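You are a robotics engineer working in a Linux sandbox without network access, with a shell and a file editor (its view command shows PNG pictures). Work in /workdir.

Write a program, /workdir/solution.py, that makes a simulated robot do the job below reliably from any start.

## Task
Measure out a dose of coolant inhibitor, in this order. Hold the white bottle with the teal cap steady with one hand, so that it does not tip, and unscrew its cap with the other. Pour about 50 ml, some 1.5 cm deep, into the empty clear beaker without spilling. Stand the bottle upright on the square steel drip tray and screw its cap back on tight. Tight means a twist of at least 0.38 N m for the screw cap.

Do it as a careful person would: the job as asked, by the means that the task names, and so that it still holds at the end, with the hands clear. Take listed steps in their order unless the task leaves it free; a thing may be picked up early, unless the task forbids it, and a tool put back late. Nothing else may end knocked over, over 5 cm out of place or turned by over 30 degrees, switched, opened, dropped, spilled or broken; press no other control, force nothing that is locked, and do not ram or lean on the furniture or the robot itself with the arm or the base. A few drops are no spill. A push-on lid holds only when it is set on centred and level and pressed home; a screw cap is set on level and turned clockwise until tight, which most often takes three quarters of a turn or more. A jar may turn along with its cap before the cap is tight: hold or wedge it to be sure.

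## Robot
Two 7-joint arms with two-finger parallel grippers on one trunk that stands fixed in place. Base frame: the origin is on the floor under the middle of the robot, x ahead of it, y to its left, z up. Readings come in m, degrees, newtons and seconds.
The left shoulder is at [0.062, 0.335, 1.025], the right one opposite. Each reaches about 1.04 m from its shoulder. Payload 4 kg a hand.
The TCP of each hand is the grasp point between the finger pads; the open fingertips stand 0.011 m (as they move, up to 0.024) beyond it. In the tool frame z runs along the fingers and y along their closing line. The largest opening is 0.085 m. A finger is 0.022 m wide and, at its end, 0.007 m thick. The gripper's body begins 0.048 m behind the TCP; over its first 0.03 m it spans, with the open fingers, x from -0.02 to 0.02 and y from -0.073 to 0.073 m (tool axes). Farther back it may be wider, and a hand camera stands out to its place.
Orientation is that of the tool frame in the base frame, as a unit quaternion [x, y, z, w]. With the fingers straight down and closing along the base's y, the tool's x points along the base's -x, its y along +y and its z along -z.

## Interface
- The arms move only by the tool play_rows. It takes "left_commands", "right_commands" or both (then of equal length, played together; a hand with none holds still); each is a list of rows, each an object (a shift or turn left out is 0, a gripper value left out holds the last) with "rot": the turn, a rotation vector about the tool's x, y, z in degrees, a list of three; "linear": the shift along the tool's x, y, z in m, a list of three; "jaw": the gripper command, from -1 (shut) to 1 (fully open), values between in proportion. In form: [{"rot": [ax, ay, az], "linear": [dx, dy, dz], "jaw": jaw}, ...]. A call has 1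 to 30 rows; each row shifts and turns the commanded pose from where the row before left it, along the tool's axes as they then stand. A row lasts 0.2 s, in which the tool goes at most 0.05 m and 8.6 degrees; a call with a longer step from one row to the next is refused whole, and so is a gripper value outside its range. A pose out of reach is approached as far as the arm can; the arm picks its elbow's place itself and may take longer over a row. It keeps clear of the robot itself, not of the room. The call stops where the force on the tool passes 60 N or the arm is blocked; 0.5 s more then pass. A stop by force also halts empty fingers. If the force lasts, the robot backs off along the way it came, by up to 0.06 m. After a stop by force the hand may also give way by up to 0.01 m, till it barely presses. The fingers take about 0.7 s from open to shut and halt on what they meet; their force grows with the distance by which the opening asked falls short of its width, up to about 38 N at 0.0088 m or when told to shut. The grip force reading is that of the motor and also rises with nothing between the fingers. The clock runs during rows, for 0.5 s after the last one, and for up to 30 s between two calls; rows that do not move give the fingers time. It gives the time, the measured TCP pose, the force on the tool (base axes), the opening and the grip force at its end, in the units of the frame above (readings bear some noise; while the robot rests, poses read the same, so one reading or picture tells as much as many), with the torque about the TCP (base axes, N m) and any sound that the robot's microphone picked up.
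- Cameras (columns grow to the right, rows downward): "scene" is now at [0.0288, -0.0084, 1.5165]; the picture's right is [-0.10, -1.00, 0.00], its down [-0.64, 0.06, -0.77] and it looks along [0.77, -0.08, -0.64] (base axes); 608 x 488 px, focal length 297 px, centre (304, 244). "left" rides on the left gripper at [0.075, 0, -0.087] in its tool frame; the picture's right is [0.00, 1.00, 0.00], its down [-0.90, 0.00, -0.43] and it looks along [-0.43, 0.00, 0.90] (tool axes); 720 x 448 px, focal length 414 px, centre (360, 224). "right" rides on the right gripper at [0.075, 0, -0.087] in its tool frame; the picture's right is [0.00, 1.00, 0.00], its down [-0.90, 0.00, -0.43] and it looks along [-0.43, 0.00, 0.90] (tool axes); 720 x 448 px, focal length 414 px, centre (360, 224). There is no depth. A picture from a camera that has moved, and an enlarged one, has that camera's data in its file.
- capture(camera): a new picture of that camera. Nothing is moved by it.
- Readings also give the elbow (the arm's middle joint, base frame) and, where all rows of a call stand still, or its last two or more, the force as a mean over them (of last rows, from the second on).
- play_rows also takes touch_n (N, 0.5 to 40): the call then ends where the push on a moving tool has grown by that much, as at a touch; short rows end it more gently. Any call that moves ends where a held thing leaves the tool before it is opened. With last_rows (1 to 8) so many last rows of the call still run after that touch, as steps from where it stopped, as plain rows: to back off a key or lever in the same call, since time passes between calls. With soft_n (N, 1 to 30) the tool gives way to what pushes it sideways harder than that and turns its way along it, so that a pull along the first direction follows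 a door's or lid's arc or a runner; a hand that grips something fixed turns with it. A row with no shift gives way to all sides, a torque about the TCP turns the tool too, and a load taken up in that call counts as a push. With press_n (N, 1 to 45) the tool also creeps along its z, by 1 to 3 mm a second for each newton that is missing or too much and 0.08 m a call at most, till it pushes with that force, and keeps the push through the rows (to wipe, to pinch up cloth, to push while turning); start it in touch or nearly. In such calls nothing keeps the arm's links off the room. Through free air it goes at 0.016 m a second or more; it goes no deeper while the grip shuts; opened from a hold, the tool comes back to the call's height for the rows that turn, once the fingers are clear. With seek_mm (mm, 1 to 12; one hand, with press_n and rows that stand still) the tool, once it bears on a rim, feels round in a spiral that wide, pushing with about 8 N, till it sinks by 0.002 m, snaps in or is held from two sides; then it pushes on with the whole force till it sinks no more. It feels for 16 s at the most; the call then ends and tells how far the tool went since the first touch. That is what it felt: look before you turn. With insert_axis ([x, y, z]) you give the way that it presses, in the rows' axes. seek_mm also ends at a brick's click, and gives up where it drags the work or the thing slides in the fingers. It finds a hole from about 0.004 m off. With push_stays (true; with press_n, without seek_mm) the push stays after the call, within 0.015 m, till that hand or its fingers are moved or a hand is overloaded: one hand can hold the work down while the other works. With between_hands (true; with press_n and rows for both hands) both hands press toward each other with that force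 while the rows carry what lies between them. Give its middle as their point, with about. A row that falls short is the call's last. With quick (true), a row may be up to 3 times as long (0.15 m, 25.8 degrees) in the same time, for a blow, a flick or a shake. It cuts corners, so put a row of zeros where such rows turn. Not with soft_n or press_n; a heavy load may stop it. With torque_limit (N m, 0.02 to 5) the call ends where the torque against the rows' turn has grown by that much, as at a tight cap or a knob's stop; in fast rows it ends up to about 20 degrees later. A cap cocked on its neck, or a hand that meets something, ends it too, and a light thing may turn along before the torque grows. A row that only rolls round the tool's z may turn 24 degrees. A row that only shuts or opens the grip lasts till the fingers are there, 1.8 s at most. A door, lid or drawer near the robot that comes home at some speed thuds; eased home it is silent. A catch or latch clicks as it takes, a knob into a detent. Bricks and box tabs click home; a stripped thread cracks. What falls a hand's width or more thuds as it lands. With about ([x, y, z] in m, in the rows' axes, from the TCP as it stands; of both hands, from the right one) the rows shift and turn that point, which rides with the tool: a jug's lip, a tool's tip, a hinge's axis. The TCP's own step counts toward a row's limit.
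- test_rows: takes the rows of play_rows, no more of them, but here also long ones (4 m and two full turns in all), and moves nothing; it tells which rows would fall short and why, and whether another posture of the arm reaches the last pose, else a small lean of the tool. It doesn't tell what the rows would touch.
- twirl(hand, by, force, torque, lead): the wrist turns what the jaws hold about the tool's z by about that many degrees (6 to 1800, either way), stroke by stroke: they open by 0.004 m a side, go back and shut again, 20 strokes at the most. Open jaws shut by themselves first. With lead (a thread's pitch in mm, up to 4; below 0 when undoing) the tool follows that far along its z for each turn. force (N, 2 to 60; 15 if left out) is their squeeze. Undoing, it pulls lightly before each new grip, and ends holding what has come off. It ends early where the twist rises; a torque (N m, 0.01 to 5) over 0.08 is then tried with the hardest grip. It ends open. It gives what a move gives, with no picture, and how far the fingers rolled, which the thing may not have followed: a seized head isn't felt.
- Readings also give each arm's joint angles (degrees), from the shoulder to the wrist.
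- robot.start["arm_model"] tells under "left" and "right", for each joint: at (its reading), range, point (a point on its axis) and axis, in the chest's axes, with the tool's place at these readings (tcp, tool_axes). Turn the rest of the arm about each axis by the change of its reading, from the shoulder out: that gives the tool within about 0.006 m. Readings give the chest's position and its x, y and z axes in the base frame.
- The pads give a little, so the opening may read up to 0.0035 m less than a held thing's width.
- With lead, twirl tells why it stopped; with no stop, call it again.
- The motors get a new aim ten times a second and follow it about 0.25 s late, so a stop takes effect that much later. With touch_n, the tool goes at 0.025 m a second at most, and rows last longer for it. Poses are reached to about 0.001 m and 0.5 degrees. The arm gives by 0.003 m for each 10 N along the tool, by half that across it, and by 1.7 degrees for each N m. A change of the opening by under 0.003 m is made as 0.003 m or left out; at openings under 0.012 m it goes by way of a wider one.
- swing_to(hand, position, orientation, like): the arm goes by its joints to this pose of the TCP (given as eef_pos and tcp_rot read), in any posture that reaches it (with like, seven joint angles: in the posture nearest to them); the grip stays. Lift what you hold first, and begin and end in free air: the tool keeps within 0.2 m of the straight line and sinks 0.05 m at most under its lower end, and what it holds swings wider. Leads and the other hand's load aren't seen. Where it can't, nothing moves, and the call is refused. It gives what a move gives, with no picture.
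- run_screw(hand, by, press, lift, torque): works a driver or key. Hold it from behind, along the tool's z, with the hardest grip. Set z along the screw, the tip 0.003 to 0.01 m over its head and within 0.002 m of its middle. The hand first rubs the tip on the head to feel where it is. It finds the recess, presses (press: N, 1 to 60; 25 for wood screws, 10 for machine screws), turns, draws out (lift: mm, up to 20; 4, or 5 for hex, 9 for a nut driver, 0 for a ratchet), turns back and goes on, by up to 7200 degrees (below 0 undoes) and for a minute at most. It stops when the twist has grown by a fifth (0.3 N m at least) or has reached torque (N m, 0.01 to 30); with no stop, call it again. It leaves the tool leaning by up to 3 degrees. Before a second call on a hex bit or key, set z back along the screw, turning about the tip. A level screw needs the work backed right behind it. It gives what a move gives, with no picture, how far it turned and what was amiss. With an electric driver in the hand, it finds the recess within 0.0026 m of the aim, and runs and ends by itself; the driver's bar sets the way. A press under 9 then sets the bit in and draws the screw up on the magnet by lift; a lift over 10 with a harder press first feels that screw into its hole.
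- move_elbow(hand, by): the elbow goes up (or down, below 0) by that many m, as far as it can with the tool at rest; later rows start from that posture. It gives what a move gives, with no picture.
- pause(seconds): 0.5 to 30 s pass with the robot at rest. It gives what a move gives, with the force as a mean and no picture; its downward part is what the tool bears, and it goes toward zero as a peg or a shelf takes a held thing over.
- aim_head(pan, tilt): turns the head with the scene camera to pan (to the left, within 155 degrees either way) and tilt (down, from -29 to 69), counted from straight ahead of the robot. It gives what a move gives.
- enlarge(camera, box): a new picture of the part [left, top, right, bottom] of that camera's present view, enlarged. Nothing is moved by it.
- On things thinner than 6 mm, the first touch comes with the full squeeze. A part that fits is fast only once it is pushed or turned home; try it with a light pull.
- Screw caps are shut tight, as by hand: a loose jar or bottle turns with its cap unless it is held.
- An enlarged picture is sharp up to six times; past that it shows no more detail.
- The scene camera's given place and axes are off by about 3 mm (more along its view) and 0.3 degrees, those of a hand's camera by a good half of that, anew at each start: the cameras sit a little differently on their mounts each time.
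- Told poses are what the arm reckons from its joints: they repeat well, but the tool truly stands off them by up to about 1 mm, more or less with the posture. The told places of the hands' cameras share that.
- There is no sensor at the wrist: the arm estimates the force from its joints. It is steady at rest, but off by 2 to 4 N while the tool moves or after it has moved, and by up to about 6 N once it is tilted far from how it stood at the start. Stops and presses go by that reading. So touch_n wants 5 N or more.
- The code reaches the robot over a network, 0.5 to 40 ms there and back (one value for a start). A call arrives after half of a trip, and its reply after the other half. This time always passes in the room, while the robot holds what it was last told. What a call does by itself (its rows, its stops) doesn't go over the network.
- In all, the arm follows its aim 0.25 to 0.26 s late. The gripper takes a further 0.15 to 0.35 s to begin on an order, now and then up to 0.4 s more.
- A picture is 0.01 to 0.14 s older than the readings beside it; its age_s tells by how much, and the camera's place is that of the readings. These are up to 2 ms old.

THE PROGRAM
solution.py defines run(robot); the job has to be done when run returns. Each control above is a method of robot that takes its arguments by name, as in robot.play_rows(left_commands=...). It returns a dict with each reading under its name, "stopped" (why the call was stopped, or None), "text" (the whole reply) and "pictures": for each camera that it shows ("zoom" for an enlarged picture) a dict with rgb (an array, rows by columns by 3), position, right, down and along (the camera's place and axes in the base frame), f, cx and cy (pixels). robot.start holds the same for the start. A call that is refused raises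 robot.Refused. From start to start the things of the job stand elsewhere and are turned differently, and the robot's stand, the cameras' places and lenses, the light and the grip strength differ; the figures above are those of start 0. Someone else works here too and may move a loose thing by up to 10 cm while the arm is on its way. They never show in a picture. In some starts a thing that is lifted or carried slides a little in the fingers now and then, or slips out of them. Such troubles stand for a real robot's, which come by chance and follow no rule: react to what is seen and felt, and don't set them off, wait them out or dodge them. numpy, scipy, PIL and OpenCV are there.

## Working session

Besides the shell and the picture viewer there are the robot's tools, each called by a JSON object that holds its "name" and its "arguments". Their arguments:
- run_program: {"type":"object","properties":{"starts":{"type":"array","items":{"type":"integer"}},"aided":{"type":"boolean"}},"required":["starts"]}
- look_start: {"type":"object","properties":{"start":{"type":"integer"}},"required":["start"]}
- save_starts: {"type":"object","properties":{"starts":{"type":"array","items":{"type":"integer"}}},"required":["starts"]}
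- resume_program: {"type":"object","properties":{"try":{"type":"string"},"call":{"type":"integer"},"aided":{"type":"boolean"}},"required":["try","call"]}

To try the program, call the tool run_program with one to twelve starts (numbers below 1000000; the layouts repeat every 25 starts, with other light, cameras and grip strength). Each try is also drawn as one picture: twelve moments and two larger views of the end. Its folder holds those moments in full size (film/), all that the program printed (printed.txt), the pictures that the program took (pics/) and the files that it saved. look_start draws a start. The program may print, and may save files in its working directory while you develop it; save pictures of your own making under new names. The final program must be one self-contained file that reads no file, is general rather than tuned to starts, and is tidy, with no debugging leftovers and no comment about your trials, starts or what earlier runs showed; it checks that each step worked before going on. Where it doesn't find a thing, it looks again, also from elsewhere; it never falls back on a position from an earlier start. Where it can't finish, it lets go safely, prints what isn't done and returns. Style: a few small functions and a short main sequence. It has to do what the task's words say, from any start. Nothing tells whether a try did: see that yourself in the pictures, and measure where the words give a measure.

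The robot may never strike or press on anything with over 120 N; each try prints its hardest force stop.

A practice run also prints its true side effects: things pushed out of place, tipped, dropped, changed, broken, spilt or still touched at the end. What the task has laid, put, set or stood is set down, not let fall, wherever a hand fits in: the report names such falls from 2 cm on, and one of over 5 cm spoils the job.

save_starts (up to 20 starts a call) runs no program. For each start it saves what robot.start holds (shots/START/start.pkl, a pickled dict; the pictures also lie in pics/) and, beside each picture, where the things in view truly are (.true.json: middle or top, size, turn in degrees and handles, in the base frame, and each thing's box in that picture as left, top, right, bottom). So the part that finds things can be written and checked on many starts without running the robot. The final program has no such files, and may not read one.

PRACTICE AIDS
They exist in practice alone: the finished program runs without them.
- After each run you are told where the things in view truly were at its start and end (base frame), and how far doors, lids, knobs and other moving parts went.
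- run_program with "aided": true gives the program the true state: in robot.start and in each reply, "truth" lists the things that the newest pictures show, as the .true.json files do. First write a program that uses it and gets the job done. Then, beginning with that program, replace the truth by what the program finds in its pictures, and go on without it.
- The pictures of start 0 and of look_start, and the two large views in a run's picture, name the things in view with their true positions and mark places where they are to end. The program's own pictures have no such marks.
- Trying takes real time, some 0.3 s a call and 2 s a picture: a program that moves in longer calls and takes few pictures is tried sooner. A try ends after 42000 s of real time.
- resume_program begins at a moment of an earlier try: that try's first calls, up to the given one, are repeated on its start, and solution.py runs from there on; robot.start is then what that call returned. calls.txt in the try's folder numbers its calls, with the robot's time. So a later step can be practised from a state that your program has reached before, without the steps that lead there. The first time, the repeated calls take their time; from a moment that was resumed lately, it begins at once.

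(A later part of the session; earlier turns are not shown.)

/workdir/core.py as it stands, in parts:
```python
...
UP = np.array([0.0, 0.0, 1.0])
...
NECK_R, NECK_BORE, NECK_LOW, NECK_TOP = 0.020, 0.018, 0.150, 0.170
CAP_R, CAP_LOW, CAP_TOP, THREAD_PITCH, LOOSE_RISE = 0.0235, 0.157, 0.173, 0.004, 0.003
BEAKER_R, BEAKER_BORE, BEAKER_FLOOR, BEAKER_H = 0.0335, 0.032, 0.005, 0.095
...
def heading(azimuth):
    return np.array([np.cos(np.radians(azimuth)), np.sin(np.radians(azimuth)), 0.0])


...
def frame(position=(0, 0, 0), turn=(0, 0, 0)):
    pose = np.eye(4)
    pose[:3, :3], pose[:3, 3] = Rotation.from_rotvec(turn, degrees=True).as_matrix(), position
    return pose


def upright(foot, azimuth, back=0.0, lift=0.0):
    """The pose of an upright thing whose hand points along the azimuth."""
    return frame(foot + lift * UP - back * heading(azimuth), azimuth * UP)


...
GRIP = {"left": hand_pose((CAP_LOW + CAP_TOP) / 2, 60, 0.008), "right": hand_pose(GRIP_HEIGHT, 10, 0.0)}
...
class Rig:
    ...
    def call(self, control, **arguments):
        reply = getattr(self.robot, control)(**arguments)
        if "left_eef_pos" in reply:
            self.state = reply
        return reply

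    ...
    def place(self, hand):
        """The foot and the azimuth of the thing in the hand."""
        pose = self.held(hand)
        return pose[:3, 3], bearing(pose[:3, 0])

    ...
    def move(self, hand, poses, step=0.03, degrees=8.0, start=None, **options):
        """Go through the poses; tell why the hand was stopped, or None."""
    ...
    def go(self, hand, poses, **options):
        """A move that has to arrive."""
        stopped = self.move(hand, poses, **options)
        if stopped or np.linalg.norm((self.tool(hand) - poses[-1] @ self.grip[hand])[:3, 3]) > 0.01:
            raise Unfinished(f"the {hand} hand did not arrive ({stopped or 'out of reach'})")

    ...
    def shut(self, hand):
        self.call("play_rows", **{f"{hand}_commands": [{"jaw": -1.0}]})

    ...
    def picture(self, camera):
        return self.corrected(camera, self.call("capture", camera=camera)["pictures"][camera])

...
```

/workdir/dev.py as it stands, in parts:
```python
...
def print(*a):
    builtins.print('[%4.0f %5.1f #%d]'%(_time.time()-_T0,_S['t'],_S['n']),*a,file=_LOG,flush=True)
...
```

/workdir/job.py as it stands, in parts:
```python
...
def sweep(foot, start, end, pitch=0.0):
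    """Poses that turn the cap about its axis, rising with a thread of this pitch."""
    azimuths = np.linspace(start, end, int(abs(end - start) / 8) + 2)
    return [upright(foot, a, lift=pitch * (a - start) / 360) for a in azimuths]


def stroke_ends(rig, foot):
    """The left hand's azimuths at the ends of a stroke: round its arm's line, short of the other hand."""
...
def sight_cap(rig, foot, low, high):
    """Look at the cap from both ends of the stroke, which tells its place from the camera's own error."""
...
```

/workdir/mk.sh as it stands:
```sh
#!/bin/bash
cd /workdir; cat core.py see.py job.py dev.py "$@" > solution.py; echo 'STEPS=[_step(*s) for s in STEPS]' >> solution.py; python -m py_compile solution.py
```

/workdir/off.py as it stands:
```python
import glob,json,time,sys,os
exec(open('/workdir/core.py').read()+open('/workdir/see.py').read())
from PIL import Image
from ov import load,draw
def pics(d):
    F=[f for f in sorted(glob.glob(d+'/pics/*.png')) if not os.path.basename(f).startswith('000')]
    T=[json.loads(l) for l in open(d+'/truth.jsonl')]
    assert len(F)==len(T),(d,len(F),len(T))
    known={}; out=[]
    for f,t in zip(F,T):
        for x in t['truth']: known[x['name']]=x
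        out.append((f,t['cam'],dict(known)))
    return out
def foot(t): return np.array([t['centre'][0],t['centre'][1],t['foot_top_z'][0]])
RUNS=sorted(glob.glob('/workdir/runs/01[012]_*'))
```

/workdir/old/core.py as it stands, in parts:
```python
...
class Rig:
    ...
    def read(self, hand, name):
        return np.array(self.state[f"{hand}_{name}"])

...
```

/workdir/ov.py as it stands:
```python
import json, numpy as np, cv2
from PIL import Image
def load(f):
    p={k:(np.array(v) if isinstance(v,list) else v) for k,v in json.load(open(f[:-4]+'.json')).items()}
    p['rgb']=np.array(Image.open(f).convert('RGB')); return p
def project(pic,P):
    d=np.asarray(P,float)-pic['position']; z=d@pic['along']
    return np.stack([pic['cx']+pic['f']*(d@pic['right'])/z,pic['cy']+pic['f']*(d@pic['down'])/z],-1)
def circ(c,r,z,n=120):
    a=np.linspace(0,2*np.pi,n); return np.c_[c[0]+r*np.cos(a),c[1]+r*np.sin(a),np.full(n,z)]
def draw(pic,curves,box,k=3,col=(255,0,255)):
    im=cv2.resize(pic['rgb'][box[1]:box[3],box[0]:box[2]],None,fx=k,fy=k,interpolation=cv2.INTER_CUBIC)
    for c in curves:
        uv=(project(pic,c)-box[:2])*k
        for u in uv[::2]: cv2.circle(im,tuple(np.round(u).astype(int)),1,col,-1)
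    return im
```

View /workdir/v/m.png

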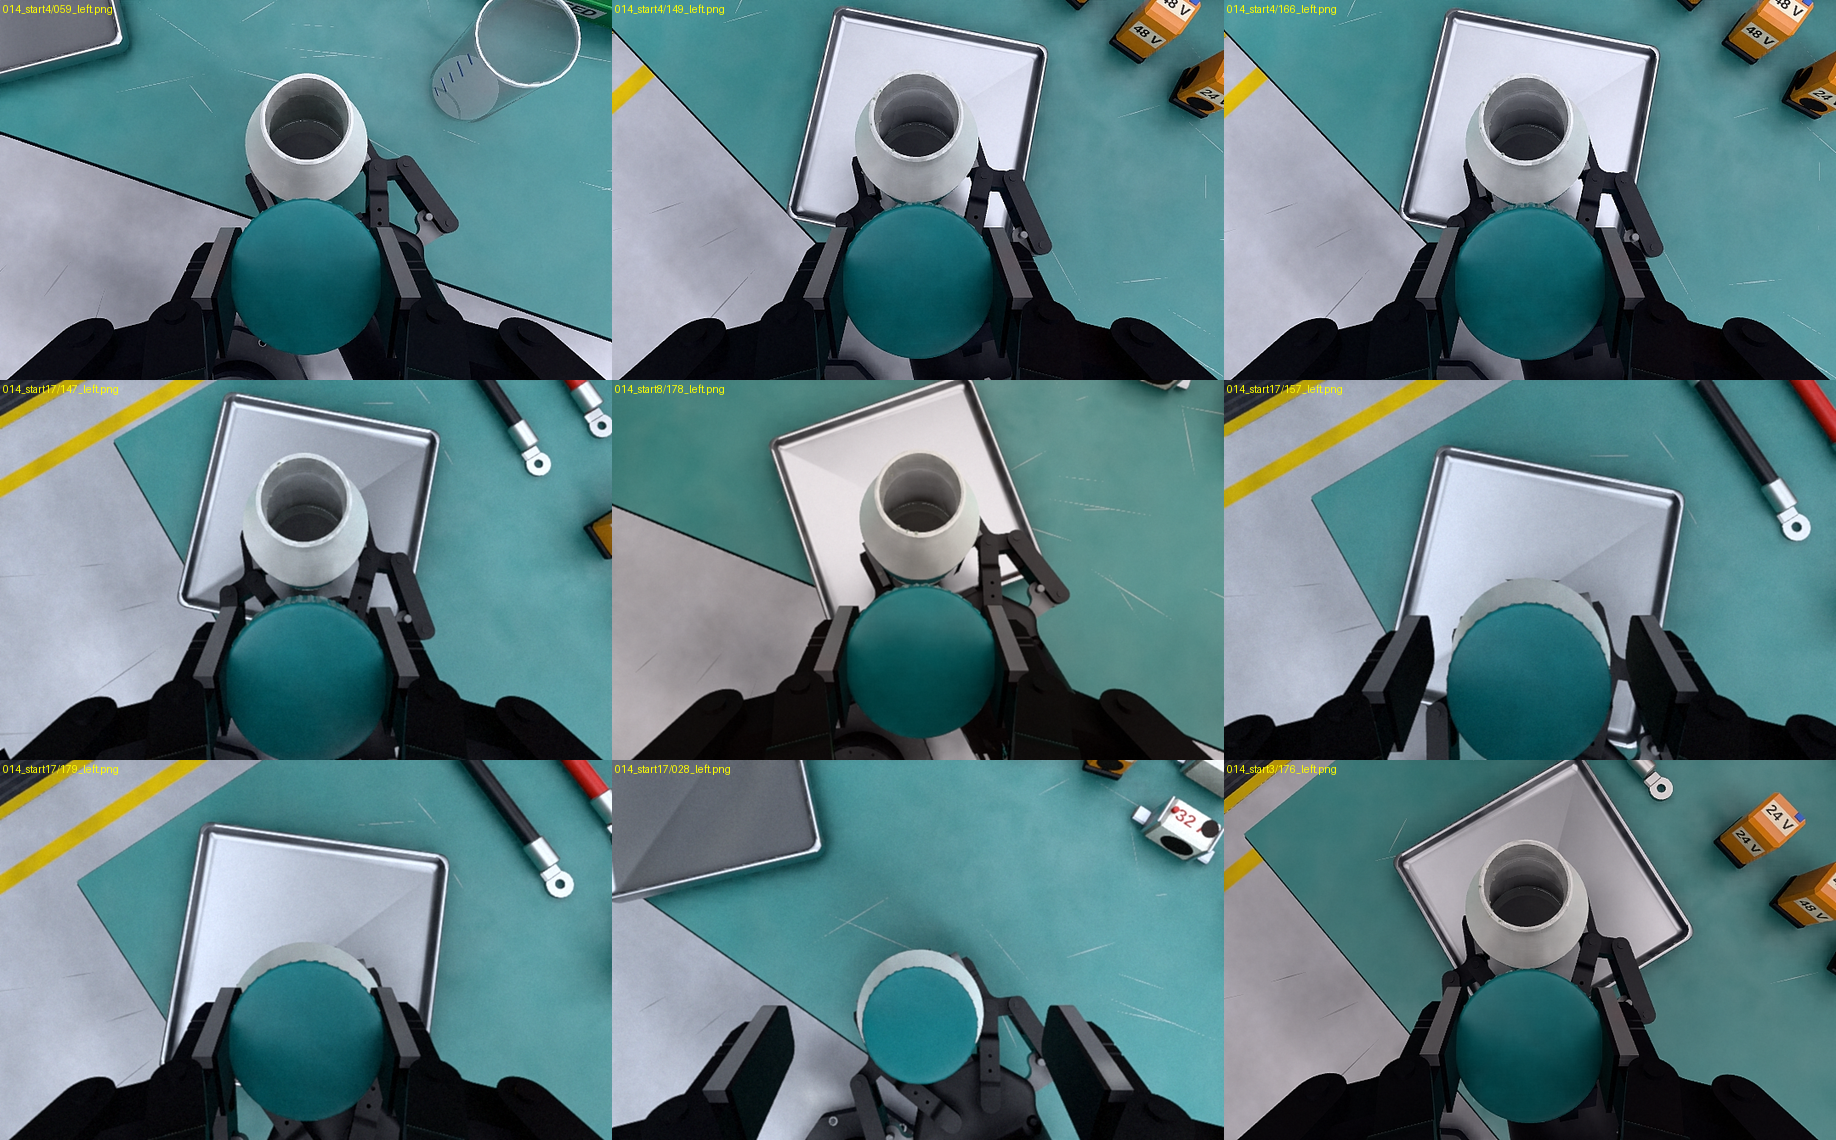

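```bash
cd /workdir && cat > cl.py <<'E'
from off import *
def box(x,y,z,n=6):
    return np.stack(np.meshgrid(np.linspace(*x,n),np.linspace(*y,n),np.linspace(*z,n)),-1).reshape(-1,3)
a=np.linspace(0,2*np.pi,36)
def ring(r,z): return np.c_[r*np.cos(a),r*np.sin(a),np.full(36,z)]
B=np.vstack([ring(np.interp(z,[0,.125,.15,.17],[.034,.034,.02,.02]),z) for z in np.arange(0,.171,.005)])
H=np.vstack([box((-.011,.011),(-.045,.045),(-.02,.022)),box((-.02,.02),(-.07,.07),(-.078,-.02))]+[ring(.045,z) for z in (-.08,-.1,-.13,-.16,-.2)]+[box((.055,.095),(-.02,.02),(-.11,-.07))])
def dist(P):
    r=np.hypot(P[:,0],P[:,1])-BEAKER_R; h=P[:,2]-BEAKER_H
    return np.where((r<0)&(h<0),np.maximum(r,h),np.hypot(np.maximum(r,0),np.maximum(h,0))).min()
def pouring(T,A,tilt,short=0.012):
    lip=UP*(BEAKER_H+np.interp(tilt,T,A))-short*heading(90)
    return upright(lip,0)@frame(turn=(-tilt,0,0))@frame((0,-NECK_R,-NECK_TOP))
for T,A in (([0,40,50,60,70,80,90],[.2,.16,.11,.06,.032,.019,.014]),([0,30,50,60,70,80,90],[.225,.2,.12,.065,.035,.02,.014])):
    print(T,A)
    for tilt in (0,10,20,30,40,45,50,55,60,65,70,75,80,85,90,95,100):
        P=pouring(T,A,tilt); s='%3d bottle %3.0f (low %3.0f) hand:'%(tilt,1e3*dist(B@P[:3,:3].T+P[:3,3]),1e3*(B@P[:3,:3].T+P[:3,3])[:,2].min())
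        for sl in (0,.015,.03):
            M=P@frame((0,0,sl))@GRIP['right']; Q=H@M[:3,:3].T+M[:3,3]
            s+='  %3.0f/%3.0f'%(1e3*dist(Q),1e3*Q[:,2].min())
        print(s)
E
python cl.py; for s in 2 3 5 7 9 10 12 17 20 22; do echo -n "$s: "; sed -n '/screw the cap on/,$p' runs/014_start$s/log.txt | grep -E "stroke_ends|twist" | sed -E 's/.*stroke_ends (.*)/\1/; s/.*twist l .* az(-?[0-9.]+) F.* T(\[[^]]*\]) w.*/\1/' | tr '\n' ' '; echo; done; grep -h MOVED runs/01*/log.txt | head; grep -h "!" runs/014*/log.txt | cut -c22-140 | sed -E 's/row [0-9]+/row/' | sort | uniq -c
```

```text
[0, 40, 50, 60, 70, 80, 90] [0.2, 0.16, 0.11, 0.06, 0.032, 0.019, 0.014]
  0 bottle  30 (low 125) hand:   79/160   94/175  109/190
 10 bottle  20 (low 115) hand:   62/155   77/169   91/184
 20 bottle  28 (low 110) hand:   49/144   63/158   77/172
 30 bottle  52 (low 111) hand:   40/135   53/148   66/161
 40 bottle  72 (low 116) hand:   42/130   49/141   58/153
 45 bottle  66 (low 100) hand:   33/109   34/120   38/130
 50 bottle  57 (low  85) hand:   23/ 89   23/ 98   24/108
 55 bottle  43 (low  71) hand:   19/ 70   10/ 78   10/ 87
 60 bottle  27 (low  58) hand:   27/ 51   14/ 59    2/ 66
 65 bottle  20 (low  56) hand:   34/ 44   20/ 51    8/ 57
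 70 bottle  15 (low  56) hand:   38/ 39   26/ 44   13/ 49
 75 bottle  13 (low  63) hand:   33/ 41   32/ 45   18/ 49
 80 bottle  11 (low  71) hand:   28/ 44   29/ 46   23/ 49
 85 bottle  11 (low  83) hand:   26/ 51   26/ 52   28/ 54
 90 bottle  12 (low  95) hand:   25/ 59   24/ 59   26/ 59
 95 bottle  14 (low  99) hand:   24/ 65   23/ 64   25/ 63
100 bottle  14 (low 103) hand:   24/ 72   22/ 70   24/ 67
[0, 30, 50, 60, 70, 80, 90] [0.225, 0.2, 0.12, 0.065, 0.035, 0.02, 0.014]
  0 bottle  55 (low 150) hand:  104/185  119/200  133/215
 10 bottle  47 (low 142) hand:   89/181  103/196  118/211
 20 bottle  50 (low 139) hand:   77/172   91/186  106/201
 30 bottle  69 (low 141) hand:   70/165   83/178   96/191
 40 bottle  72 (low 116) hand:   42/130   49/141   58/153
 45 bottle  70 (low 105) hand:   37/114   38/125   42/135
 50 bottle  64 (low  95) hand:   30/ 99   31/108   31/118
 55 bottle  49 (low  79) hand:   20/ 77   15/ 86   16/ 94
 60 bottle  32 (low  63) hand:   27/ 56   14/ 64    2/ 71
 65 bottle  23 (low  60) hand:   34/ 48   20/ 55    8/ 61
 70 bottle  16 (low  59) hand:   40/ 42   26/ 47   13/ 52
 75 bottle  15 (low  65) hand:   34/ 43   32/ 47   18/ 51
 80 bottle  12 (low  72) hand:   28/ 45   30/ 47   23/ 50
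 85 bottle  12 (low  83) hand:   26/ 52   26/ 53   28/ 54
 90 bottle  12 (low  95) hand:   25/ 59   24/ 59   26/ 59
 95 bottle  14 (low  99) hand:   24/ 65   23/ 64   25/ 63
100 bottle  14 (low 103) hand:   24/ 72   22/ 70   24/ 67
2: [-50.  46.] -49.8 -50.4 -20.3 31.3 
3: [-47.  49.] -47.4 -47.2 -31.8 47.0 
5: [-65.  31.] -64.9 -64.9 -50.0 28.9 
7: [-65.  31.] -65.4 -65.5 -46.7 27.1 
9: [-60.  36.] -60.3 -60.4 -44.0 34.1 
10: [-53.  43.] -52.9 -53.5 -28.5 32.6 
12: [-62.  34.] -62.3 -62.2 -45.4 32.2 
17: [-36.  60.] -36.1 -36.0 -18.5 55.9 
20: [-46.  50.] -45.5 -45.8 -29.6 48.5 
22: [-69.  27.] -69.0 -69.2 -36.5 8.8 24.5 
      1  play_rows stopped in row (right hand): the force on the tool changed by as much as was asked; the commanded pose no
      7  play_rows stopped in row (right hand): the force on the tool changed by as much as was asked; the commanded pose now
     10 ! play_rows stopped in row (left hand): the force on the tool changed by as much as was asked; the commanded pose no
     10 ! play_rows stopped in row (left hand): the force on the tool changed by as much as was asked; the commanded pose now
     10 ! play_rows stopped in row (left hand): the torque grew by the amount asked; the commanded pose is now the measured 
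     11 ! play_rows stopped in row (left hand): the torque grew by the amount asked; the commanded pose is now the measured o
      4 ! play_rows stopped in row (right hand): the force on the tool changed by as much as was asked; the commanded pose n
      8 ! play_rows stopped in row (right hand): the force on the tool changed by as much as was asked; the commanded pose no
```

```bash
cd /workdir && for s in 2 22 10 3; do echo "== $s"; sed -n '/screw the cap on/,$p' runs/014_start$s/log.txt | grep -E "twist|cap-b|!" | sed -E 's/q\[[^]]*\]//' | cut -c14-230; done; grep -h "by as much" runs/014_start2/log.txt | head -1; cat runs/014_start2/printed.txt | tail -5; sed -i 's/(\[0,30,50,60,70,80,90\],\[.225,.2,.12,.065,.035,.02,.014\])/([0,30,50,60,70,80,90],[.225,.2,.13,.085,.045,.021,.014])/' cl.py; python cl.py | tail -13
```

```text
== 2
134]    ! play_rows stopped in row 13 (left hand): the force on the tool changed by as much as was asked; the commanded pose now l []
-b [0.0, 0.0, 3.0] yaw -54.0/-88.0 tilt 0/0 bz 0.868
140] twist l [639.6, 315.2, 869.8] az-49.8 F[1.5, 0.5, -0.9] T[-0.01, -0.03, 0.01] w0.0461  | R F[1.4, 2.9, -0.2] T[-0.17, 0.12, 0.19]
-b [0.0, 0.0, 3.0] yaw -150.0/-88.0 tilt 0/0 bz 0.868
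145] twist l [638.9, 315.1, 868.0] az-50.4 F[1.2, 1.3, -0.4] T[-0.06, -0.02, -0.06] w0.0468  | R F[2.1, 2.7, -0.6] T[-0.3, 0.27, 0.17]
-b [0.0, 0.0, 1.0] yaw 114.0/-88.0 tilt 0/0 bz 0.868
149]    ! play_rows stopped in row 19 (left hand): the torque grew by the amount asked; the commanded pose is now the measured one []
150] twist l [638.6, 315.4, 867.0] az-20.3 F[-0.6, 0.8, -0.2] T[0.01, -0.18, -0.14] w0.0468  | R F[2.7, 2.8, -0.8] T[-0.13, 0.15, 0.26]
-b [0.0, 0.0, 1.0] yaw 48.0/-89.0 tilt 0/0 bz 0.868
154]    ! play_rows stopped in row 5 (left hand): the torque grew by the amount asked; the commanded pose is now the measured one []
155] twist l [640.8, 314.2, 867.3] az31.3 F[2.5, 0.6, -0.4] T[-0.06, -0.18, -0.05] w0.0463  | R F[1.0, 3.9, 0.7] T[-0.33, 0.11, 0.04]
-b [-1.0, 0.0, -0.0] yaw 33.0/-90.0 tilt 0/0 bz 0.868
== 22
168]    ! play_rows stopped in row 14 (left hand): the force on the tool changed by as much as was asked; the commanded pose now l []
-b [0.0, 0.0, 3.0] yaw -177.0/152.0 tilt 0/0 bz 0.868
174] twist l [655.8, 101.9, 869.8] az-69.0 F[0.8, -2.7, -0.9] T[0.0, 0.08, 0.12] w0.0465  | R F[0.1, 0.7, 0.1] T[-0.23, -0.11, -0.19]
-b [0.0, 0.0, 2.0] yaw 87.0/152.0 tilt 0/0 bz 0.868
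179] twist l [655.1, 101.9, 869.4] az-69.2 F[0.3, -2.3, -0.2] T[0.05, -0.22, 0.14] w0.0468  | R F[-1.6, 0.7, 0.4] T[-0.17, -0.18, -0.1]
-b [0.0, 0.0, 1.0] yaw -9.0/152.0 tilt 0/0 bz 0.868
183]    ! play_rows stopped in row 18 (left hand): the torque grew by the amount asked; the commanded pose is now the measured one []
184] twist l [653.5, 102.1, 867.7] az-36.5 F[2.0, -0.2, -0.1] T[-0.03, 0.21, -0.12] w0.0468  | R F[0.7, 0.1, 0.3] T[-0.18, -0.11, 0.0]
-b [0.0, 0.0, 1.0] yaw -72.0/151.0 tilt 0/0 bz 0.868
188]    ! play_rows stopped in row 7 (left hand): the torque grew by the amount asked; the commanded pose is now the measured one []
189] twist l [657.6, 99.8, 867.8] az8.8 F[1.6, -1.1, 1.7] T[-0.12, 0.27, -0.14] w0.0459  | R F[0.7, 0.5, 0.6] T[-0.33, -0.21, -0.11]
-b [-1.0, 0.0, 1.0] yaw -90.0/150.0 tilt 0/0 bz 0.868
193]    ! play_rows stopped in row 3 (left hand): the torque grew by the amount asked; the commanded pose is now the measured one []
194] twist l [656.6, 100.6, 867.5] az24.5 F[3.6, 0.7, 0.7] T[-0.31, 0.46, -0.19] w0.0468  | R F[1.5, -0.5, -0.5] T[-0.1, -0.1, 0.1]
-b [-1.0, 1.0, 1.0] yaw -91.0/148.0 tilt 1/1 bz 0.868
== 10
154]    ! play_rows stopped in row 13 (left hand): the force on the tool changed by as much as was asked; the commanded pose now l []
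-b [0.0, -1.0, 3.0] yaw 41.0/7.0 tilt 0/0 bz 0.868
160] twist l [688.1, 276.9, 869.2] az-52.9 F[-1.4, -3.3, -5.3] T[-0.25, -0.2, 0.27] w0.0465  | R F[2.2, 2.8, 0.7] T[-0.24, 0.24, 0.17]
-b [0.0, 0.0, 2.0] yaw -55.0/7.0 tilt 0/0 bz 0.868
165] twist l [687.3, 277.7, 868.7] az-53.5 F[-0.4, -1.1, -3.0] T[-0.07, -0.07, 0.17] w0.0465  | R F[1.4, 3.5, 0.0] T[-0.06, 0.29, -0.14]
-b [0.0, -1.0, 1.0] yaw -151.0/7.0 tilt 0/0 bz 0.869
169]    ! play_rows stopped in row 20 (left hand): the torque grew by the amount asked; the commanded pose is now the measured one []
170] twist l [688.8, 276.3, 867.3] az-28.5 F[-0.1, 1.5, -2.2] T[-0.37, -0.06, -0.07] w0.0469  | R F[0.8, 0.0, -1.8] T[0.22, 0.28, 0.11]
-b [0.0, 0.0, -0.0] yaw 138.0/6.0 tilt 0/0 bz 0.868
174]    ! play_rows stopped in row 4 (left hand): the torque grew by the amount asked; the commanded pose is now the measured one []
175] twist l [689.1, 275.3, 867.4] az32.6 F[1.1, 0.4, -3.2] T[-0.23, -0.23, 0.16] w0.0469  | R F[-1.2, 3.6, -1.3] T[0.11, 0.31, -0.44]
-b [0.0, 0.0, -0.0] yaw 128.0/5.0 tilt 0/0 bz 0.868
== 3
156]    ! play_rows stopped in row 9 (left hand): the force on the tool changed by as much as was asked; the commanded pose now li []
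161]    ! play_rows stopped in row 14 (left hand): the force on the tool changed by as much as was asked; the commanded pose now l []
-b [0.0, 0.0, 3.0] yaw 126.0/86.0 tilt 0/0 bz 0.868
167] twist l [743.2, 345.9, 869.2] az-47.4 F[2.2, -3.4, -0.2] T[0.0, -0.31, 0.01] w0.0464  | R F[-4.8, 1.2, -0.3] T[-0.07, -0.25, 0.15]
-b [0.0, 1.0, 3.0] yaw 30.0/86.0 tilt 1/1 bz 0.868
172] twist l [742.4, 346.1, 867.6] az-47.2 F[1.6, -1.7, -0.5] T[-0.53, -0.23, 0.06] w0.0464  | R F[-4.2, -0.1, -0.3] T[0.54, -0.21, 0.0]
-b [0.0, 0.0, 1.0] yaw -66.0/86.0 tilt 0/0 bz 0.868
176]    ! play_rows stopped in row 24 (left hand): the torque grew by the amount asked; the commanded pose is now the measured one []
177] twist l [744.4, 344.3, 866.9] az-31.8 F[1.2, 0.4, -0.9] T[-0.21, -0.09, 0.14] w0.0468  | R F[-1.4, -0.6, 1.6] T[0.19, -0.13, 0.02]
-b [-1.0, 1.0, 1.0] yaw -146.0/84.0 tilt 1/1 bz 0.868
181]    ! play_rows stopped in row 3 (left hand): the torque grew by the amount asked; the commanded pose is now the measured one []
182] twist l [744.2, 345.7, 866.7] az47.0 F[1.2, -0.7, -1.7] T[0.26, -0.12, 0.28] w0.0468  | R F[-3.0, -0.2, -1.2] T[0.28, -0.07, -0.1]
-b [-1.0, 0.0, 1.0] yaw -148.0/83.0 tilt 1/1 bz 0.868
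[1252 131.3 #123]    ! play_rows stopped in row 7 (right hand): the force on the tool changed by as much as was asked; the commanded pose now l []
 40 bottle  76 (low 121) hand:   46/135   53/146   63/158
 45 bottle  75 (low 112) hand:   42/121   44/132   50/143
 50 bottle  72 (low 105) hand:   38/109   38/118   39/128
 55 bottle  62 (low  94) hand:   28/ 92   28/101   28/109
 60 bottle  49 (low  83) hand:   27/ 76   16/ 84   15/ 91
 65 bottle  36 (low  75) hand:   34/ 63   20/ 70    8/ 76
 70 bottle  23 (low  69) hand:   40/ 52   26/ 57   13/ 62
 75 bottle  19 (low  71) hand:   39/ 48   32/ 52   18/ 56
 80 bottle  13 (low  73) hand:   29/ 46   30/ 48   23/ 51
 85 bottle  12 (low  84) hand:   27/ 52   27/ 53   28/ 55
 90 bottle  12 (low  95) hand:   25/ 59   24/ 59   26/ 59
 95 bottle  14 (low  99) hand:   24/ 65   23/ 64   25/ 63
100 bottle  14 (low 103) hand:   24/ 72   22/ 70   24/ 67
```

```bash
cd /workdir && cat > x_torque.py <<'E'
def probe(rig):
    low, high = stroke_ends(rig, rig.places["bottle"])
    foot = sight_cap(rig, rig.places["bottle"], low, high)
    a0=(low+high)/2-10
    rig.go("left", sweep(foot+0.035*UP, low, a0)+[upright(foot,a0)])
    rig.shut("left"); rig.call("pause",seconds=0.5)
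    print('grip',rig.state['left_grip_force'],rig.state['right_grip_force'])
    last=a0
    for a in list(range(0,13,2))+[16,20,26,32,40,34,28,24,20,16,12,9,6,3,0,-3,-6,-9,-12,-16,-20,-16,-12,-9,-6,-3,0]:
        rig.move("left",[upright(foot,a0+a,lift=max(a,0)*THREAD_PITCH/360)],start=upright(foot,last,lift=max(last-a0,0)*THREAD_PITCH/360)); last=a0+a
        rig.picture("left")
        print('cmd %3d hand %5.1f Tl %5.2f Tr %5.2f raz %.1f'%(a,rig.place('left')[1]-a0,rig.state['left_torque'][2],rig.state['right_torque'][2],rig.place('right')[1]),'cap/bottle',TRUTH['cap']['yaw'],TRUTH['bottle']['yaw'])
STEPS=STEPS[:3]+[('probe',probe)]
E
./mk.sh x_torque.py
```

```text
(no output)
```

{"name": "run_program", "arguments": {"starts": [2,9,17,20], "aided": true}}

```text
start 2: the program ran to its end; ended at 83 s after 101 calls; force stops 0; side effects: none; picture: runs/015_start2/film.png
truly, at the start (base frame, m): inhibitor bottle middle [0.646, -0.027, 0.945], turned -105.0 degrees; clean beaker middle [0.702, -0.312, 0.908], turned -56.0 degrees; screw cap middle [0.646, -0.027, 1.025], turned -105.0 degrees
truly, at the end (base frame, m): inhibitor bottle middle [0.646, -0.027, 0.945], turned -109.0 degrees; clean beaker middle [0.702, -0.312, 0.908], turned -56.0 degrees; drip tray top [0.66, 0.339, 0.867], turned -67.0 degrees; screw cap middle [0.646, -0.027, 1.025], turned -97.0 degrees; fuse middle [0.87, 0.034, 0.876], turned -90.0 degrees; picking bin middle [0.91, -0.146, 0.895], turned -90.0 degrees; relay middle [0.9, 0.13, 0.887], turned -74.0 degrees; fuse middle [0.94, 0.034, 0.874], turned -90.0 degrees; drip tray middle [0.66, 0.339, 0.869], turned -67.0 degrees
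truly, parts that move: relay tester test button slides from 0 (shut) to 4 (open) mm: -0 at the start, -0 to -0 on the way, -0 at the end; relay tester volts dial turns from 0 (shut) to 140 (open) degrees: 0 at the start, 0 to 0 on the way, 0 at the end; relay tester power switch turns from 0 (shut) to 50 (open) degrees: -0 at the start, -0 to -0 on the way, -0 at the end; fuse tester power switch turns from 0 (shut) to 50 (open) degrees: -0 at the start, -0 to -0 on the way, -0 at the end

start 9: the program ran to its end; ended at 95 s after 119 calls; force stops 0; side effects: none; picture: runs/015_start9/film.png
truly, at the start (base frame, m): inhibitor bottle middle [0.825, 0.032, 0.945], turned -174.0 degrees; clean beaker middle [0.733, -0.325, 0.908], turned -10.0 degrees; drip tray top [0.699, 0.237, 0.867], turned -167.0 degrees
truly, at the end (base frame, m): inhibitor bottle middle [0.67, 0.031, 0.945], turned 174.0 degrees; clean beaker middle [0.733, -0.325, 0.908], turned -10.0 degrees; drip tray top [0.699, 0.237, 0.867], turned -167.0 degrees; screw cap middle [0.67, 0.031, 1.025], turned -170.0 degrees; drip tray middle [0.699, 0.237, 0.869], turned -167.0 degrees; fuse middle [0.92, 0.0, 0.876], turned -90.0 degrees; fuse middle [0.99, 0.0, 0.874], turned -90.0 degrees; picking bin middle [0.96, -0.18, 0.895], turned -90.0 degrees; relay middle [0.95, 0.18, 0.887], turned -74.0 degrees
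truly, parts that move: relay tester test button slides from 0 (shut) to 4 (open) mm: -0 at the start, -0 to -0 on the way, -0 at the end; fuse tester power switch turns from 0 (shut) to 50 (open) degrees: -0 at the start, -0 to -0 on the way, -0 at the end; relay tester volts dial turns from 0 (shut) to 140 (open) degrees: 0 at the start, 0 to 0 on the way, 0 at the end; fuse tester test button slides from 0 (shut) to 4 (open) mm: -0 at the start, -0 to -0 on the way, -0 at the end; relay tester power switch turns from 0 (shut) to 50 (open) degrees: -0 at the start, -0 to -0 on the way, -0 at the end

start 17: the program ran to its end; ended at 80 s after 101 calls; force stops 0; side effects: none; picture: runs/015_start17/film.png
truly, at the start (base frame, m): inhibitor bottle middle [0.619, 0.198, 0.945], turned 136.0 degrees; clean beaker middle [0.604, -0.262, 0.908], turned 114.0 degrees; drip tray top [0.673, 0.482, 0.867], turned -133.0 degrees; screw cap middle [0.619, 0.198, 1.025], turned 136.0 degrees
truly, at the end (base frame, m): inhibitor bottle middle [0.619, 0.198, 0.945], turned 136.0 degrees; clean beaker middle [0.604, -0.262, 0.908], turned 114.0 degrees; drip tray top [0.673, 0.482, 0.867], turned -133.0 degrees; screw cap middle [0.619, 0.198, 1.025], turned 148.0 degrees; fuse middle [0.87, 0.091, 0.876], turned -90.0 degrees; relay middle [0.9, 0.18, 0.887], turned -74.0 degrees; relay middle [0.9, 0.255, 0.887], turned -82.0 degrees; drip tray middle [0.673, 0.482, 0.869], turned -133.0 degrees; fuse middle [0.94, 0.091, 0.874], turned -90.0 degrees; relay middle [0.9, 0.33, 0.887], turned -90.0 degrees
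truly, parts that move: relay tester volts dial turns from 0 (shut) to 140 (open) degrees: 0 at the start, 0 to 0 on the way, 0 at the end; relay tester power switch turns from 0 (shut) to 50 (open) degrees: -0 at the start, -0 to -0 on the way, -0 at the end; relay tester test button slides from 0 (shut) to 4 (open) mm: -0 at the start, -0 to -0 on the way, -0 at the end

start 20: the program ran to its end; ended at 81 s after 100 calls; force stops 0; side effects: none; picture: runs/015_start20/film.png
truly, at the start (base frame, m): inhibitor bottle middle [0.756, 0.174, 0.945], turned 171.0 degrees; clean beaker middle [0.742, 0.004, 0.908], turned -131.0 degrees; drip tray top [0.642, 0.377, 0.867], turned 172.0 degrees
truly, at the end (base frame, m): inhibitor bottle middle [0.756, 0.176, 0.945], turned 159.0 degrees; clean beaker middle [0.742, 0.004, 0.908], turned -131.0 degrees; drip tray top [0.642, 0.377, 0.867], turned 172.0 degrees; screw cap middle [0.756, 0.176, 1.025], turned 171.0 degrees; relay middle [0.9, 0.13, 0.887], turned -74.0 degrees; relay middle [0.9, 0.205, 0.887], turned -82.0 degrees; fuse middle [0.87, 0.032, 0.876], turned -90.0 degrees; relay middle [0.9, 0.28, 0.887], turned -90.0 degrees; drip tray middle [0.642, 0.377, 0.869], turned 172.0 degrees; fuse middle [0.94, 0.032, 0.874], turned -90.0 degrees; relay tester volts dial middle [1.037, 0.11, 0.92], turned to 0.0 degrees (shut 0.0, open 140.0); relay tester power switch middle [1.034, 0.188, 0.912], turned to -0.0 degrees (shut 0.0, open 50.0); relay tester test button middle [1.042, 0.032, 0.92], slid to -0.0 (shut 0.0, open 0.004); picking bin middle [0.91, -0.148, 0.895], turned -90.0 degrees; power lead middle [0.88, 0.46, 0.868], turned -90.0 degrees
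truly, parts that move: relay tester volts dial turns from 0 (shut) to 140 (open) degrees: 0 at the start, 0 to 0 on the way, 0 at the end; relay tester power switch turns from 0 (shut) to 50 (open) degrees: -0 at the start, -0 to -0 on the way, -0 at the end; relay tester test button slides from 0 (shut) to 4 (open) mm: -0 at the start, -0 to -0 on the way, -0 at the end
```

```bash
cd /workdir && for s in 2 9 17 20; do grep -E "grip [0-9]|cmd" runs/015_start$s/log.txt | sed -E 's/^\[[^]]*\] //; s/cap\/bottle//; s/hand //' > v/t$s.txt; done; paste v/t2.txt v/t9.txt | column -t -s$'\t'; paste v/t17.txt v/t20.txt | column -t -s$'\t'
```

```text
bash: column: command not found
bash: column: command not found
```

```bash
cd /workdir && python - <<'E'
L=[open('v/t%d.txt'%s).read().split('\n') for s in (2,9,17,20)]
print([l[0] for l in L])
for r in zip(*[l[1:-1] for l in L]):
    w=[x.split() for x in r]
    print(w[0][1].rjust(4),' | '.join('%5s Tl%6s Tr%6s c-b%5.0f b%5.0f'%(x[2],x[4],x[6],(float(x[9])-float(x[10])+180)%360-180,float(x[10])) for x in w))
E
```

```text
['grip 51.4 51.2', 'grip 43.2 45.9', 'grip 40.4 40.3', 'grip 45.1 47.2']
   0  -0.1 Tl -0.18 Tr  0.08 c-b    0 b -106 |  -0.2 Tl -0.05 Tr -0.01 c-b    0 b -169 |   0.3 Tl  0.05 Tr  0.34 c-b    0 b  136 |   0.2 Tl -0.04 Tr -0.95 c-b    0 b  171
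   2   0.8 Tl -0.59 Tr  0.49 c-b    0 b -105 |   1.1 Tl -0.56 Tr  0.53 c-b    1 b -168 |   1.3 Tl -0.52 Tr  0.77 c-b    0 b  137 |   1.2 Tl -0.64 Tr -0.55 c-b    0 b  172
   4   2.5 Tl -0.81 Tr  0.87 c-b    1 b -104 |   2.4 Tl -0.72 Tr  0.64 c-b    1 b -167 |   2.6 Tl -0.83 Tr  0.94 c-b    1 b  137 |   2.7 Tl -0.85 Tr -0.36 c-b    1 b  173
   6   4.3 Tl -0.97 Tr  0.88 c-b    4 b -105 |   4.7 Tl -0.77 Tr  0.67 c-b    3 b -167 |   4.8 Tl -0.77 Tr  0.94 c-b    4 b  137 |   5.0 Tl -0.80 Tr -0.39 c-b    3 b  173
   8   6.4 Tl -0.85 Tr  0.87 c-b    6 b -105 |   6.6 Tl -0.80 Tr  0.72 c-b    5 b -167 |   6.9 Tl -0.79 Tr  0.83 c-b    6 b  137 |   7.0 Tl -0.89 Tr -0.41 c-b    5 b  173
  10   8.5 Tl -0.90 Tr  0.73 c-b    8 b -105 |   8.6 Tl -0.69 Tr  0.68 c-b    7 b -167 |   8.8 Tl -0.79 Tr  0.77 c-b    8 b  137 |   9.0 Tl -0.82 Tr -0.29 c-b    7 b  173
  12  10.7 Tl -0.73 Tr  0.76 c-b   10 b -105 |  11.1 Tl -0.70 Tr  0.57 c-b    9 b -167 |  10.7 Tl -0.74 Tr  0.79 c-b   10 b  137 |  11.0 Tl -0.84 Tr -0.40 c-b    9 b  173
  16  14.7 Tl -0.59 Tr  0.57 c-b   14 b -105 |  14.8 Tl -0.78 Tr  0.37 c-b   14 b -168 |  15.3 Tl -0.56 Tr  0.65 c-b   14 b  137 |  15.1 Tl -0.57 Tr -0.57 c-b   14 b  172
  20  19.0 Tl -0.48 Tr  0.48 c-b   18 b -105 |  19.2 Tl -0.43 Tr  0.44 c-b   19 b -168 |  19.3 Tl -0.36 Tr  0.57 c-b   18 b  137 |  19.5 Tl -0.52 Tr -0.65 c-b   19 b  172
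  26  25.5 Tl -0.21 Tr  0.23 c-b   26 b -106 |  25.7 Tl -0.18 Tr  0.17 c-b   25 b -168 |  25.8 Tl  0.01 Tr  0.40 c-b   26 b  136 |  26.0 Tl -0.27 Tr -0.86 c-b   25 b  172
  32  31.6 Tl -0.32 Tr  0.25 c-b   32 b -106 |  31.8 Tl -0.14 Tr  0.06 c-b   31 b -168 |  31.8 Tl  0.09 Tr  0.34 c-b   32 b  136 |  31.9 Tl -0.20 Tr -0.97 c-b   31 b  172
  40  39.7 Tl -0.31 Tr  0.21 c-b   40 b -106 |  39.7 Tl  0.10 Tr  0.03 c-b   39 b -168 |  40.2 Tl -0.10 Tr  0.29 c-b   40 b  136 |  40.1 Tl -0.26 Tr -0.84 c-b   39 b  172
  34  33.5 Tl -0.21 Tr  0.25 c-b   34 b -106 |  34.0 Tl  0.01 Tr  0.09 c-b   33 b -168 |  34.2 Tl  0.03 Tr  0.29 c-b   34 b  136 |  34.0 Tl -0.12 Tr -0.98 c-b   34 b  171
  28  27.8 Tl -0.16 Tr  0.30 c-b   28 b -106 |  28.1 Tl -0.08 Tr -0.12 c-b   28 b -168 |  28.1 Tl  0.01 Tr  0.19 c-b   28 b  136 |  28.0 Tl -0.07 Tr -0.79 c-b   28 b  171
  24  24.1 Tl -0.04 Tr  0.13 c-b   24 b -106 |  24.2 Tl  0.19 Tr -0.17 c-b   25 b -169 |  24.3 Tl -0.12 Tr  0.08 c-b   24 b  136 |  24.4 Tl  0.05 Tr -1.15 c-b   25 b  171
  20  20.4 Tl  0.07 Tr  0.01 c-b   21 b -106 |  20.2 Tl  0.11 Tr -0.25 c-b   21 b -169 |  20.8 Tl  0.16 Tr  0.02 c-b   21 b  136 |  20.8 Tl  0.06 Tr -1.11 c-b   21 b  171
  16  16.4 Tl  0.19 Tr -0.16 c-b   17 b -106 |  16.4 Tl  0.36 Tr -0.27 c-b   17 b -169 |  16.9 Tl  0.27 Tr -0.07 c-b   17 b  136 |  16.8 Tl  0.19 Tr -1.35 c-b   17 b  171
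  12  12.6 Tl  0.28 Tr -0.27 c-b   14 b -107 |  12.8 Tl  0.48 Tr -0.35 c-b   13 b -169 |  13.1 Tl  0.45 Tr -0.22 c-b   14 b  135 |  12.8 Tl  0.30 Tr -1.30 c-b   13 b  171
   9   9.6 Tl  0.31 Tr -0.37 c-b   11 b -107 |   9.9 Tl  0.61 Tr -0.33 c-b   10 b -169 |  10.2 Tl  0.50 Tr -0.32 c-b   11 b  135 |  10.2 Tl  0.38 Tr -1.45 c-b   10 b  171
   6   6.6 Tl  0.22 Tr -0.37 c-b    9 b -108 |   7.1 Tl  0.49 Tr -0.40 c-b    7 b -169 |   7.2 Tl  0.63 Tr -0.39 c-b    8 b  135 |   7.3 Tl  0.45 Tr -1.58 c-b    8 b  170
   3   3.6 Tl  0.55 Tr -0.40 c-b    7 b -109 |   4.1 Tl  0.64 Tr -0.46 c-b    6 b -170 |   4.3 Tl  0.60 Tr -0.50 c-b    5 b  135 |   4.3 Tl  0.53 Tr -1.65 c-b    5 b  170
   0   0.7 Tl  0.59 Tr -0.45 c-b    4 b -109 |   1.3 Tl  0.77 Tr -0.48 c-b    3 b -170 |   1.6 Tl  0.60 Tr -0.50 c-b    2 b  135 |   1.1 Tl  0.65 Tr -1.65 c-b    2 b  170
  -3  -2.1 Tl  0.60 Tr -0.41 c-b    1 b -109 |  -1.5 Tl  0.86 Tr -0.72 c-b    0 b -170 |  -1.4 Tl  0.74 Tr -0.63 c-b   -1 b  135 |  -1.5 Tl  0.76 Tr -1.67 c-b    0 b  170
  -6  -4.8 Tl  0.66 Tr -0.60 c-b    0 b -110 |  -3.6 Tl  1.39 Tr -1.21 c-b   -1 b -171 |  -3.2 Tl  1.52 Tr -1.17 c-b    0 b  133 |  -4.2 Tl  1.01 Tr -2.14 c-b   -1 b  168
  -9  -6.8 Tl  1.49 Tr -1.29 c-b    0 b -112 |  -7.1 Tl  1.06 Tr -1.23 c-b    0 b -175 |  -6.0 Tl  1.74 Tr -1.40 c-b   -1 b  133 |  -7.6 Tl  0.60 Tr -1.67 c-b    0 b  164
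 -12  -9.6 Tl  1.63 Tr -1.33 c-b    0 b -112 | -10.3 Tl  1.13 Tr -1.08 c-b    0 b -178 |  -9.1 Tl  1.66 Tr -1.38 c-b   -1 b  133 | -11.1 Tl  0.44 Tr -1.33 c-b    0 b  160
 -16 -14.0 Tl  1.32 Tr -1.10 c-b    0 b -112 | -15.1 Tl  0.82 Tr -0.64 c-b    0 b  177 | -14.0 Tl  1.14 Tr -0.82 c-b   -1 b  134 | -14.2 Tl  0.91 Tr -1.67 c-b    0 b  157
 -20 -18.1 Tl  1.32 Tr -1.17 c-b    0 b -112 | -18.8 Tl  0.66 Tr -0.40 c-b    0 b  173 | -17.7 Tl  1.24 Tr -1.00 c-b    0 b  133 | -17.4 Tl  1.46 Tr -2.31 c-b   -1 b  156
 -16 -15.8 Tl  0.33 Tr -0.20 c-b    0 b -110 | -16.7 Tl -0.28 Tr  0.39 c-b    0 b  175 | -15.5 Tl  0.33 Tr  0.18 c-b    0 b  135 | -15.1 Tl  0.36 Tr -1.27 c-b    0 b  158
 -12 -13.5 Tl -0.78 Tr  0.70 c-b    0 b -108 | -13.3 Tl -0.85 Tr  0.86 c-b    3 b  176 | -13.3 Tl -0.85 Tr  0.96 c-b    0 b  137 | -12.8 Tl -0.66 Tr -0.35 c-b    0 b  160
  -9 -10.7 Tl -0.90 Tr  0.70 c-b    3 b -108 | -10.2 Tl -0.84 Tr  0.84 c-b    6 b  176 | -10.1 Tl -0.71 Tr  1.02 c-b    3 b  137 |  -9.9 Tl -0.81 Tr -0.17 c-b    3 b  160
  -6  -7.8 Tl -0.72 Tr  0.76 c-b    6 b -108 |  -7.0 Tl -0.55 Tr  0.50 c-b   10 b  175 |  -7.2 Tl -0.73 Tr  0.96 c-b    6 b  137 |  -6.8 Tl -0.94 Tr -0.18 c-b    6 b  160
  -3  -4.6 Tl -0.78 Tr  0.66 c-b    9 b -108 |  -3.8 Tl -0.40 Tr  0.51 c-b   13 b  175 |  -4.3 Tl -0.65 Tr  0.92 c-b    9 b  137 |  -4.1 Tl -0.91 Tr -0.27 c-b    9 b  160
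   0  -1.3 Tl -0.61 Tr  0.52 c-b   12 b -108 |  -0.9 Tl -0.52 Tr  0.48 c-b   16 b  175 |  -1.2 Tl -0.49 Tr  0.74 c-b   13 b  136 |  -0.9 Tl -0.80 Tr -0.42 c-b   13 b  159
```

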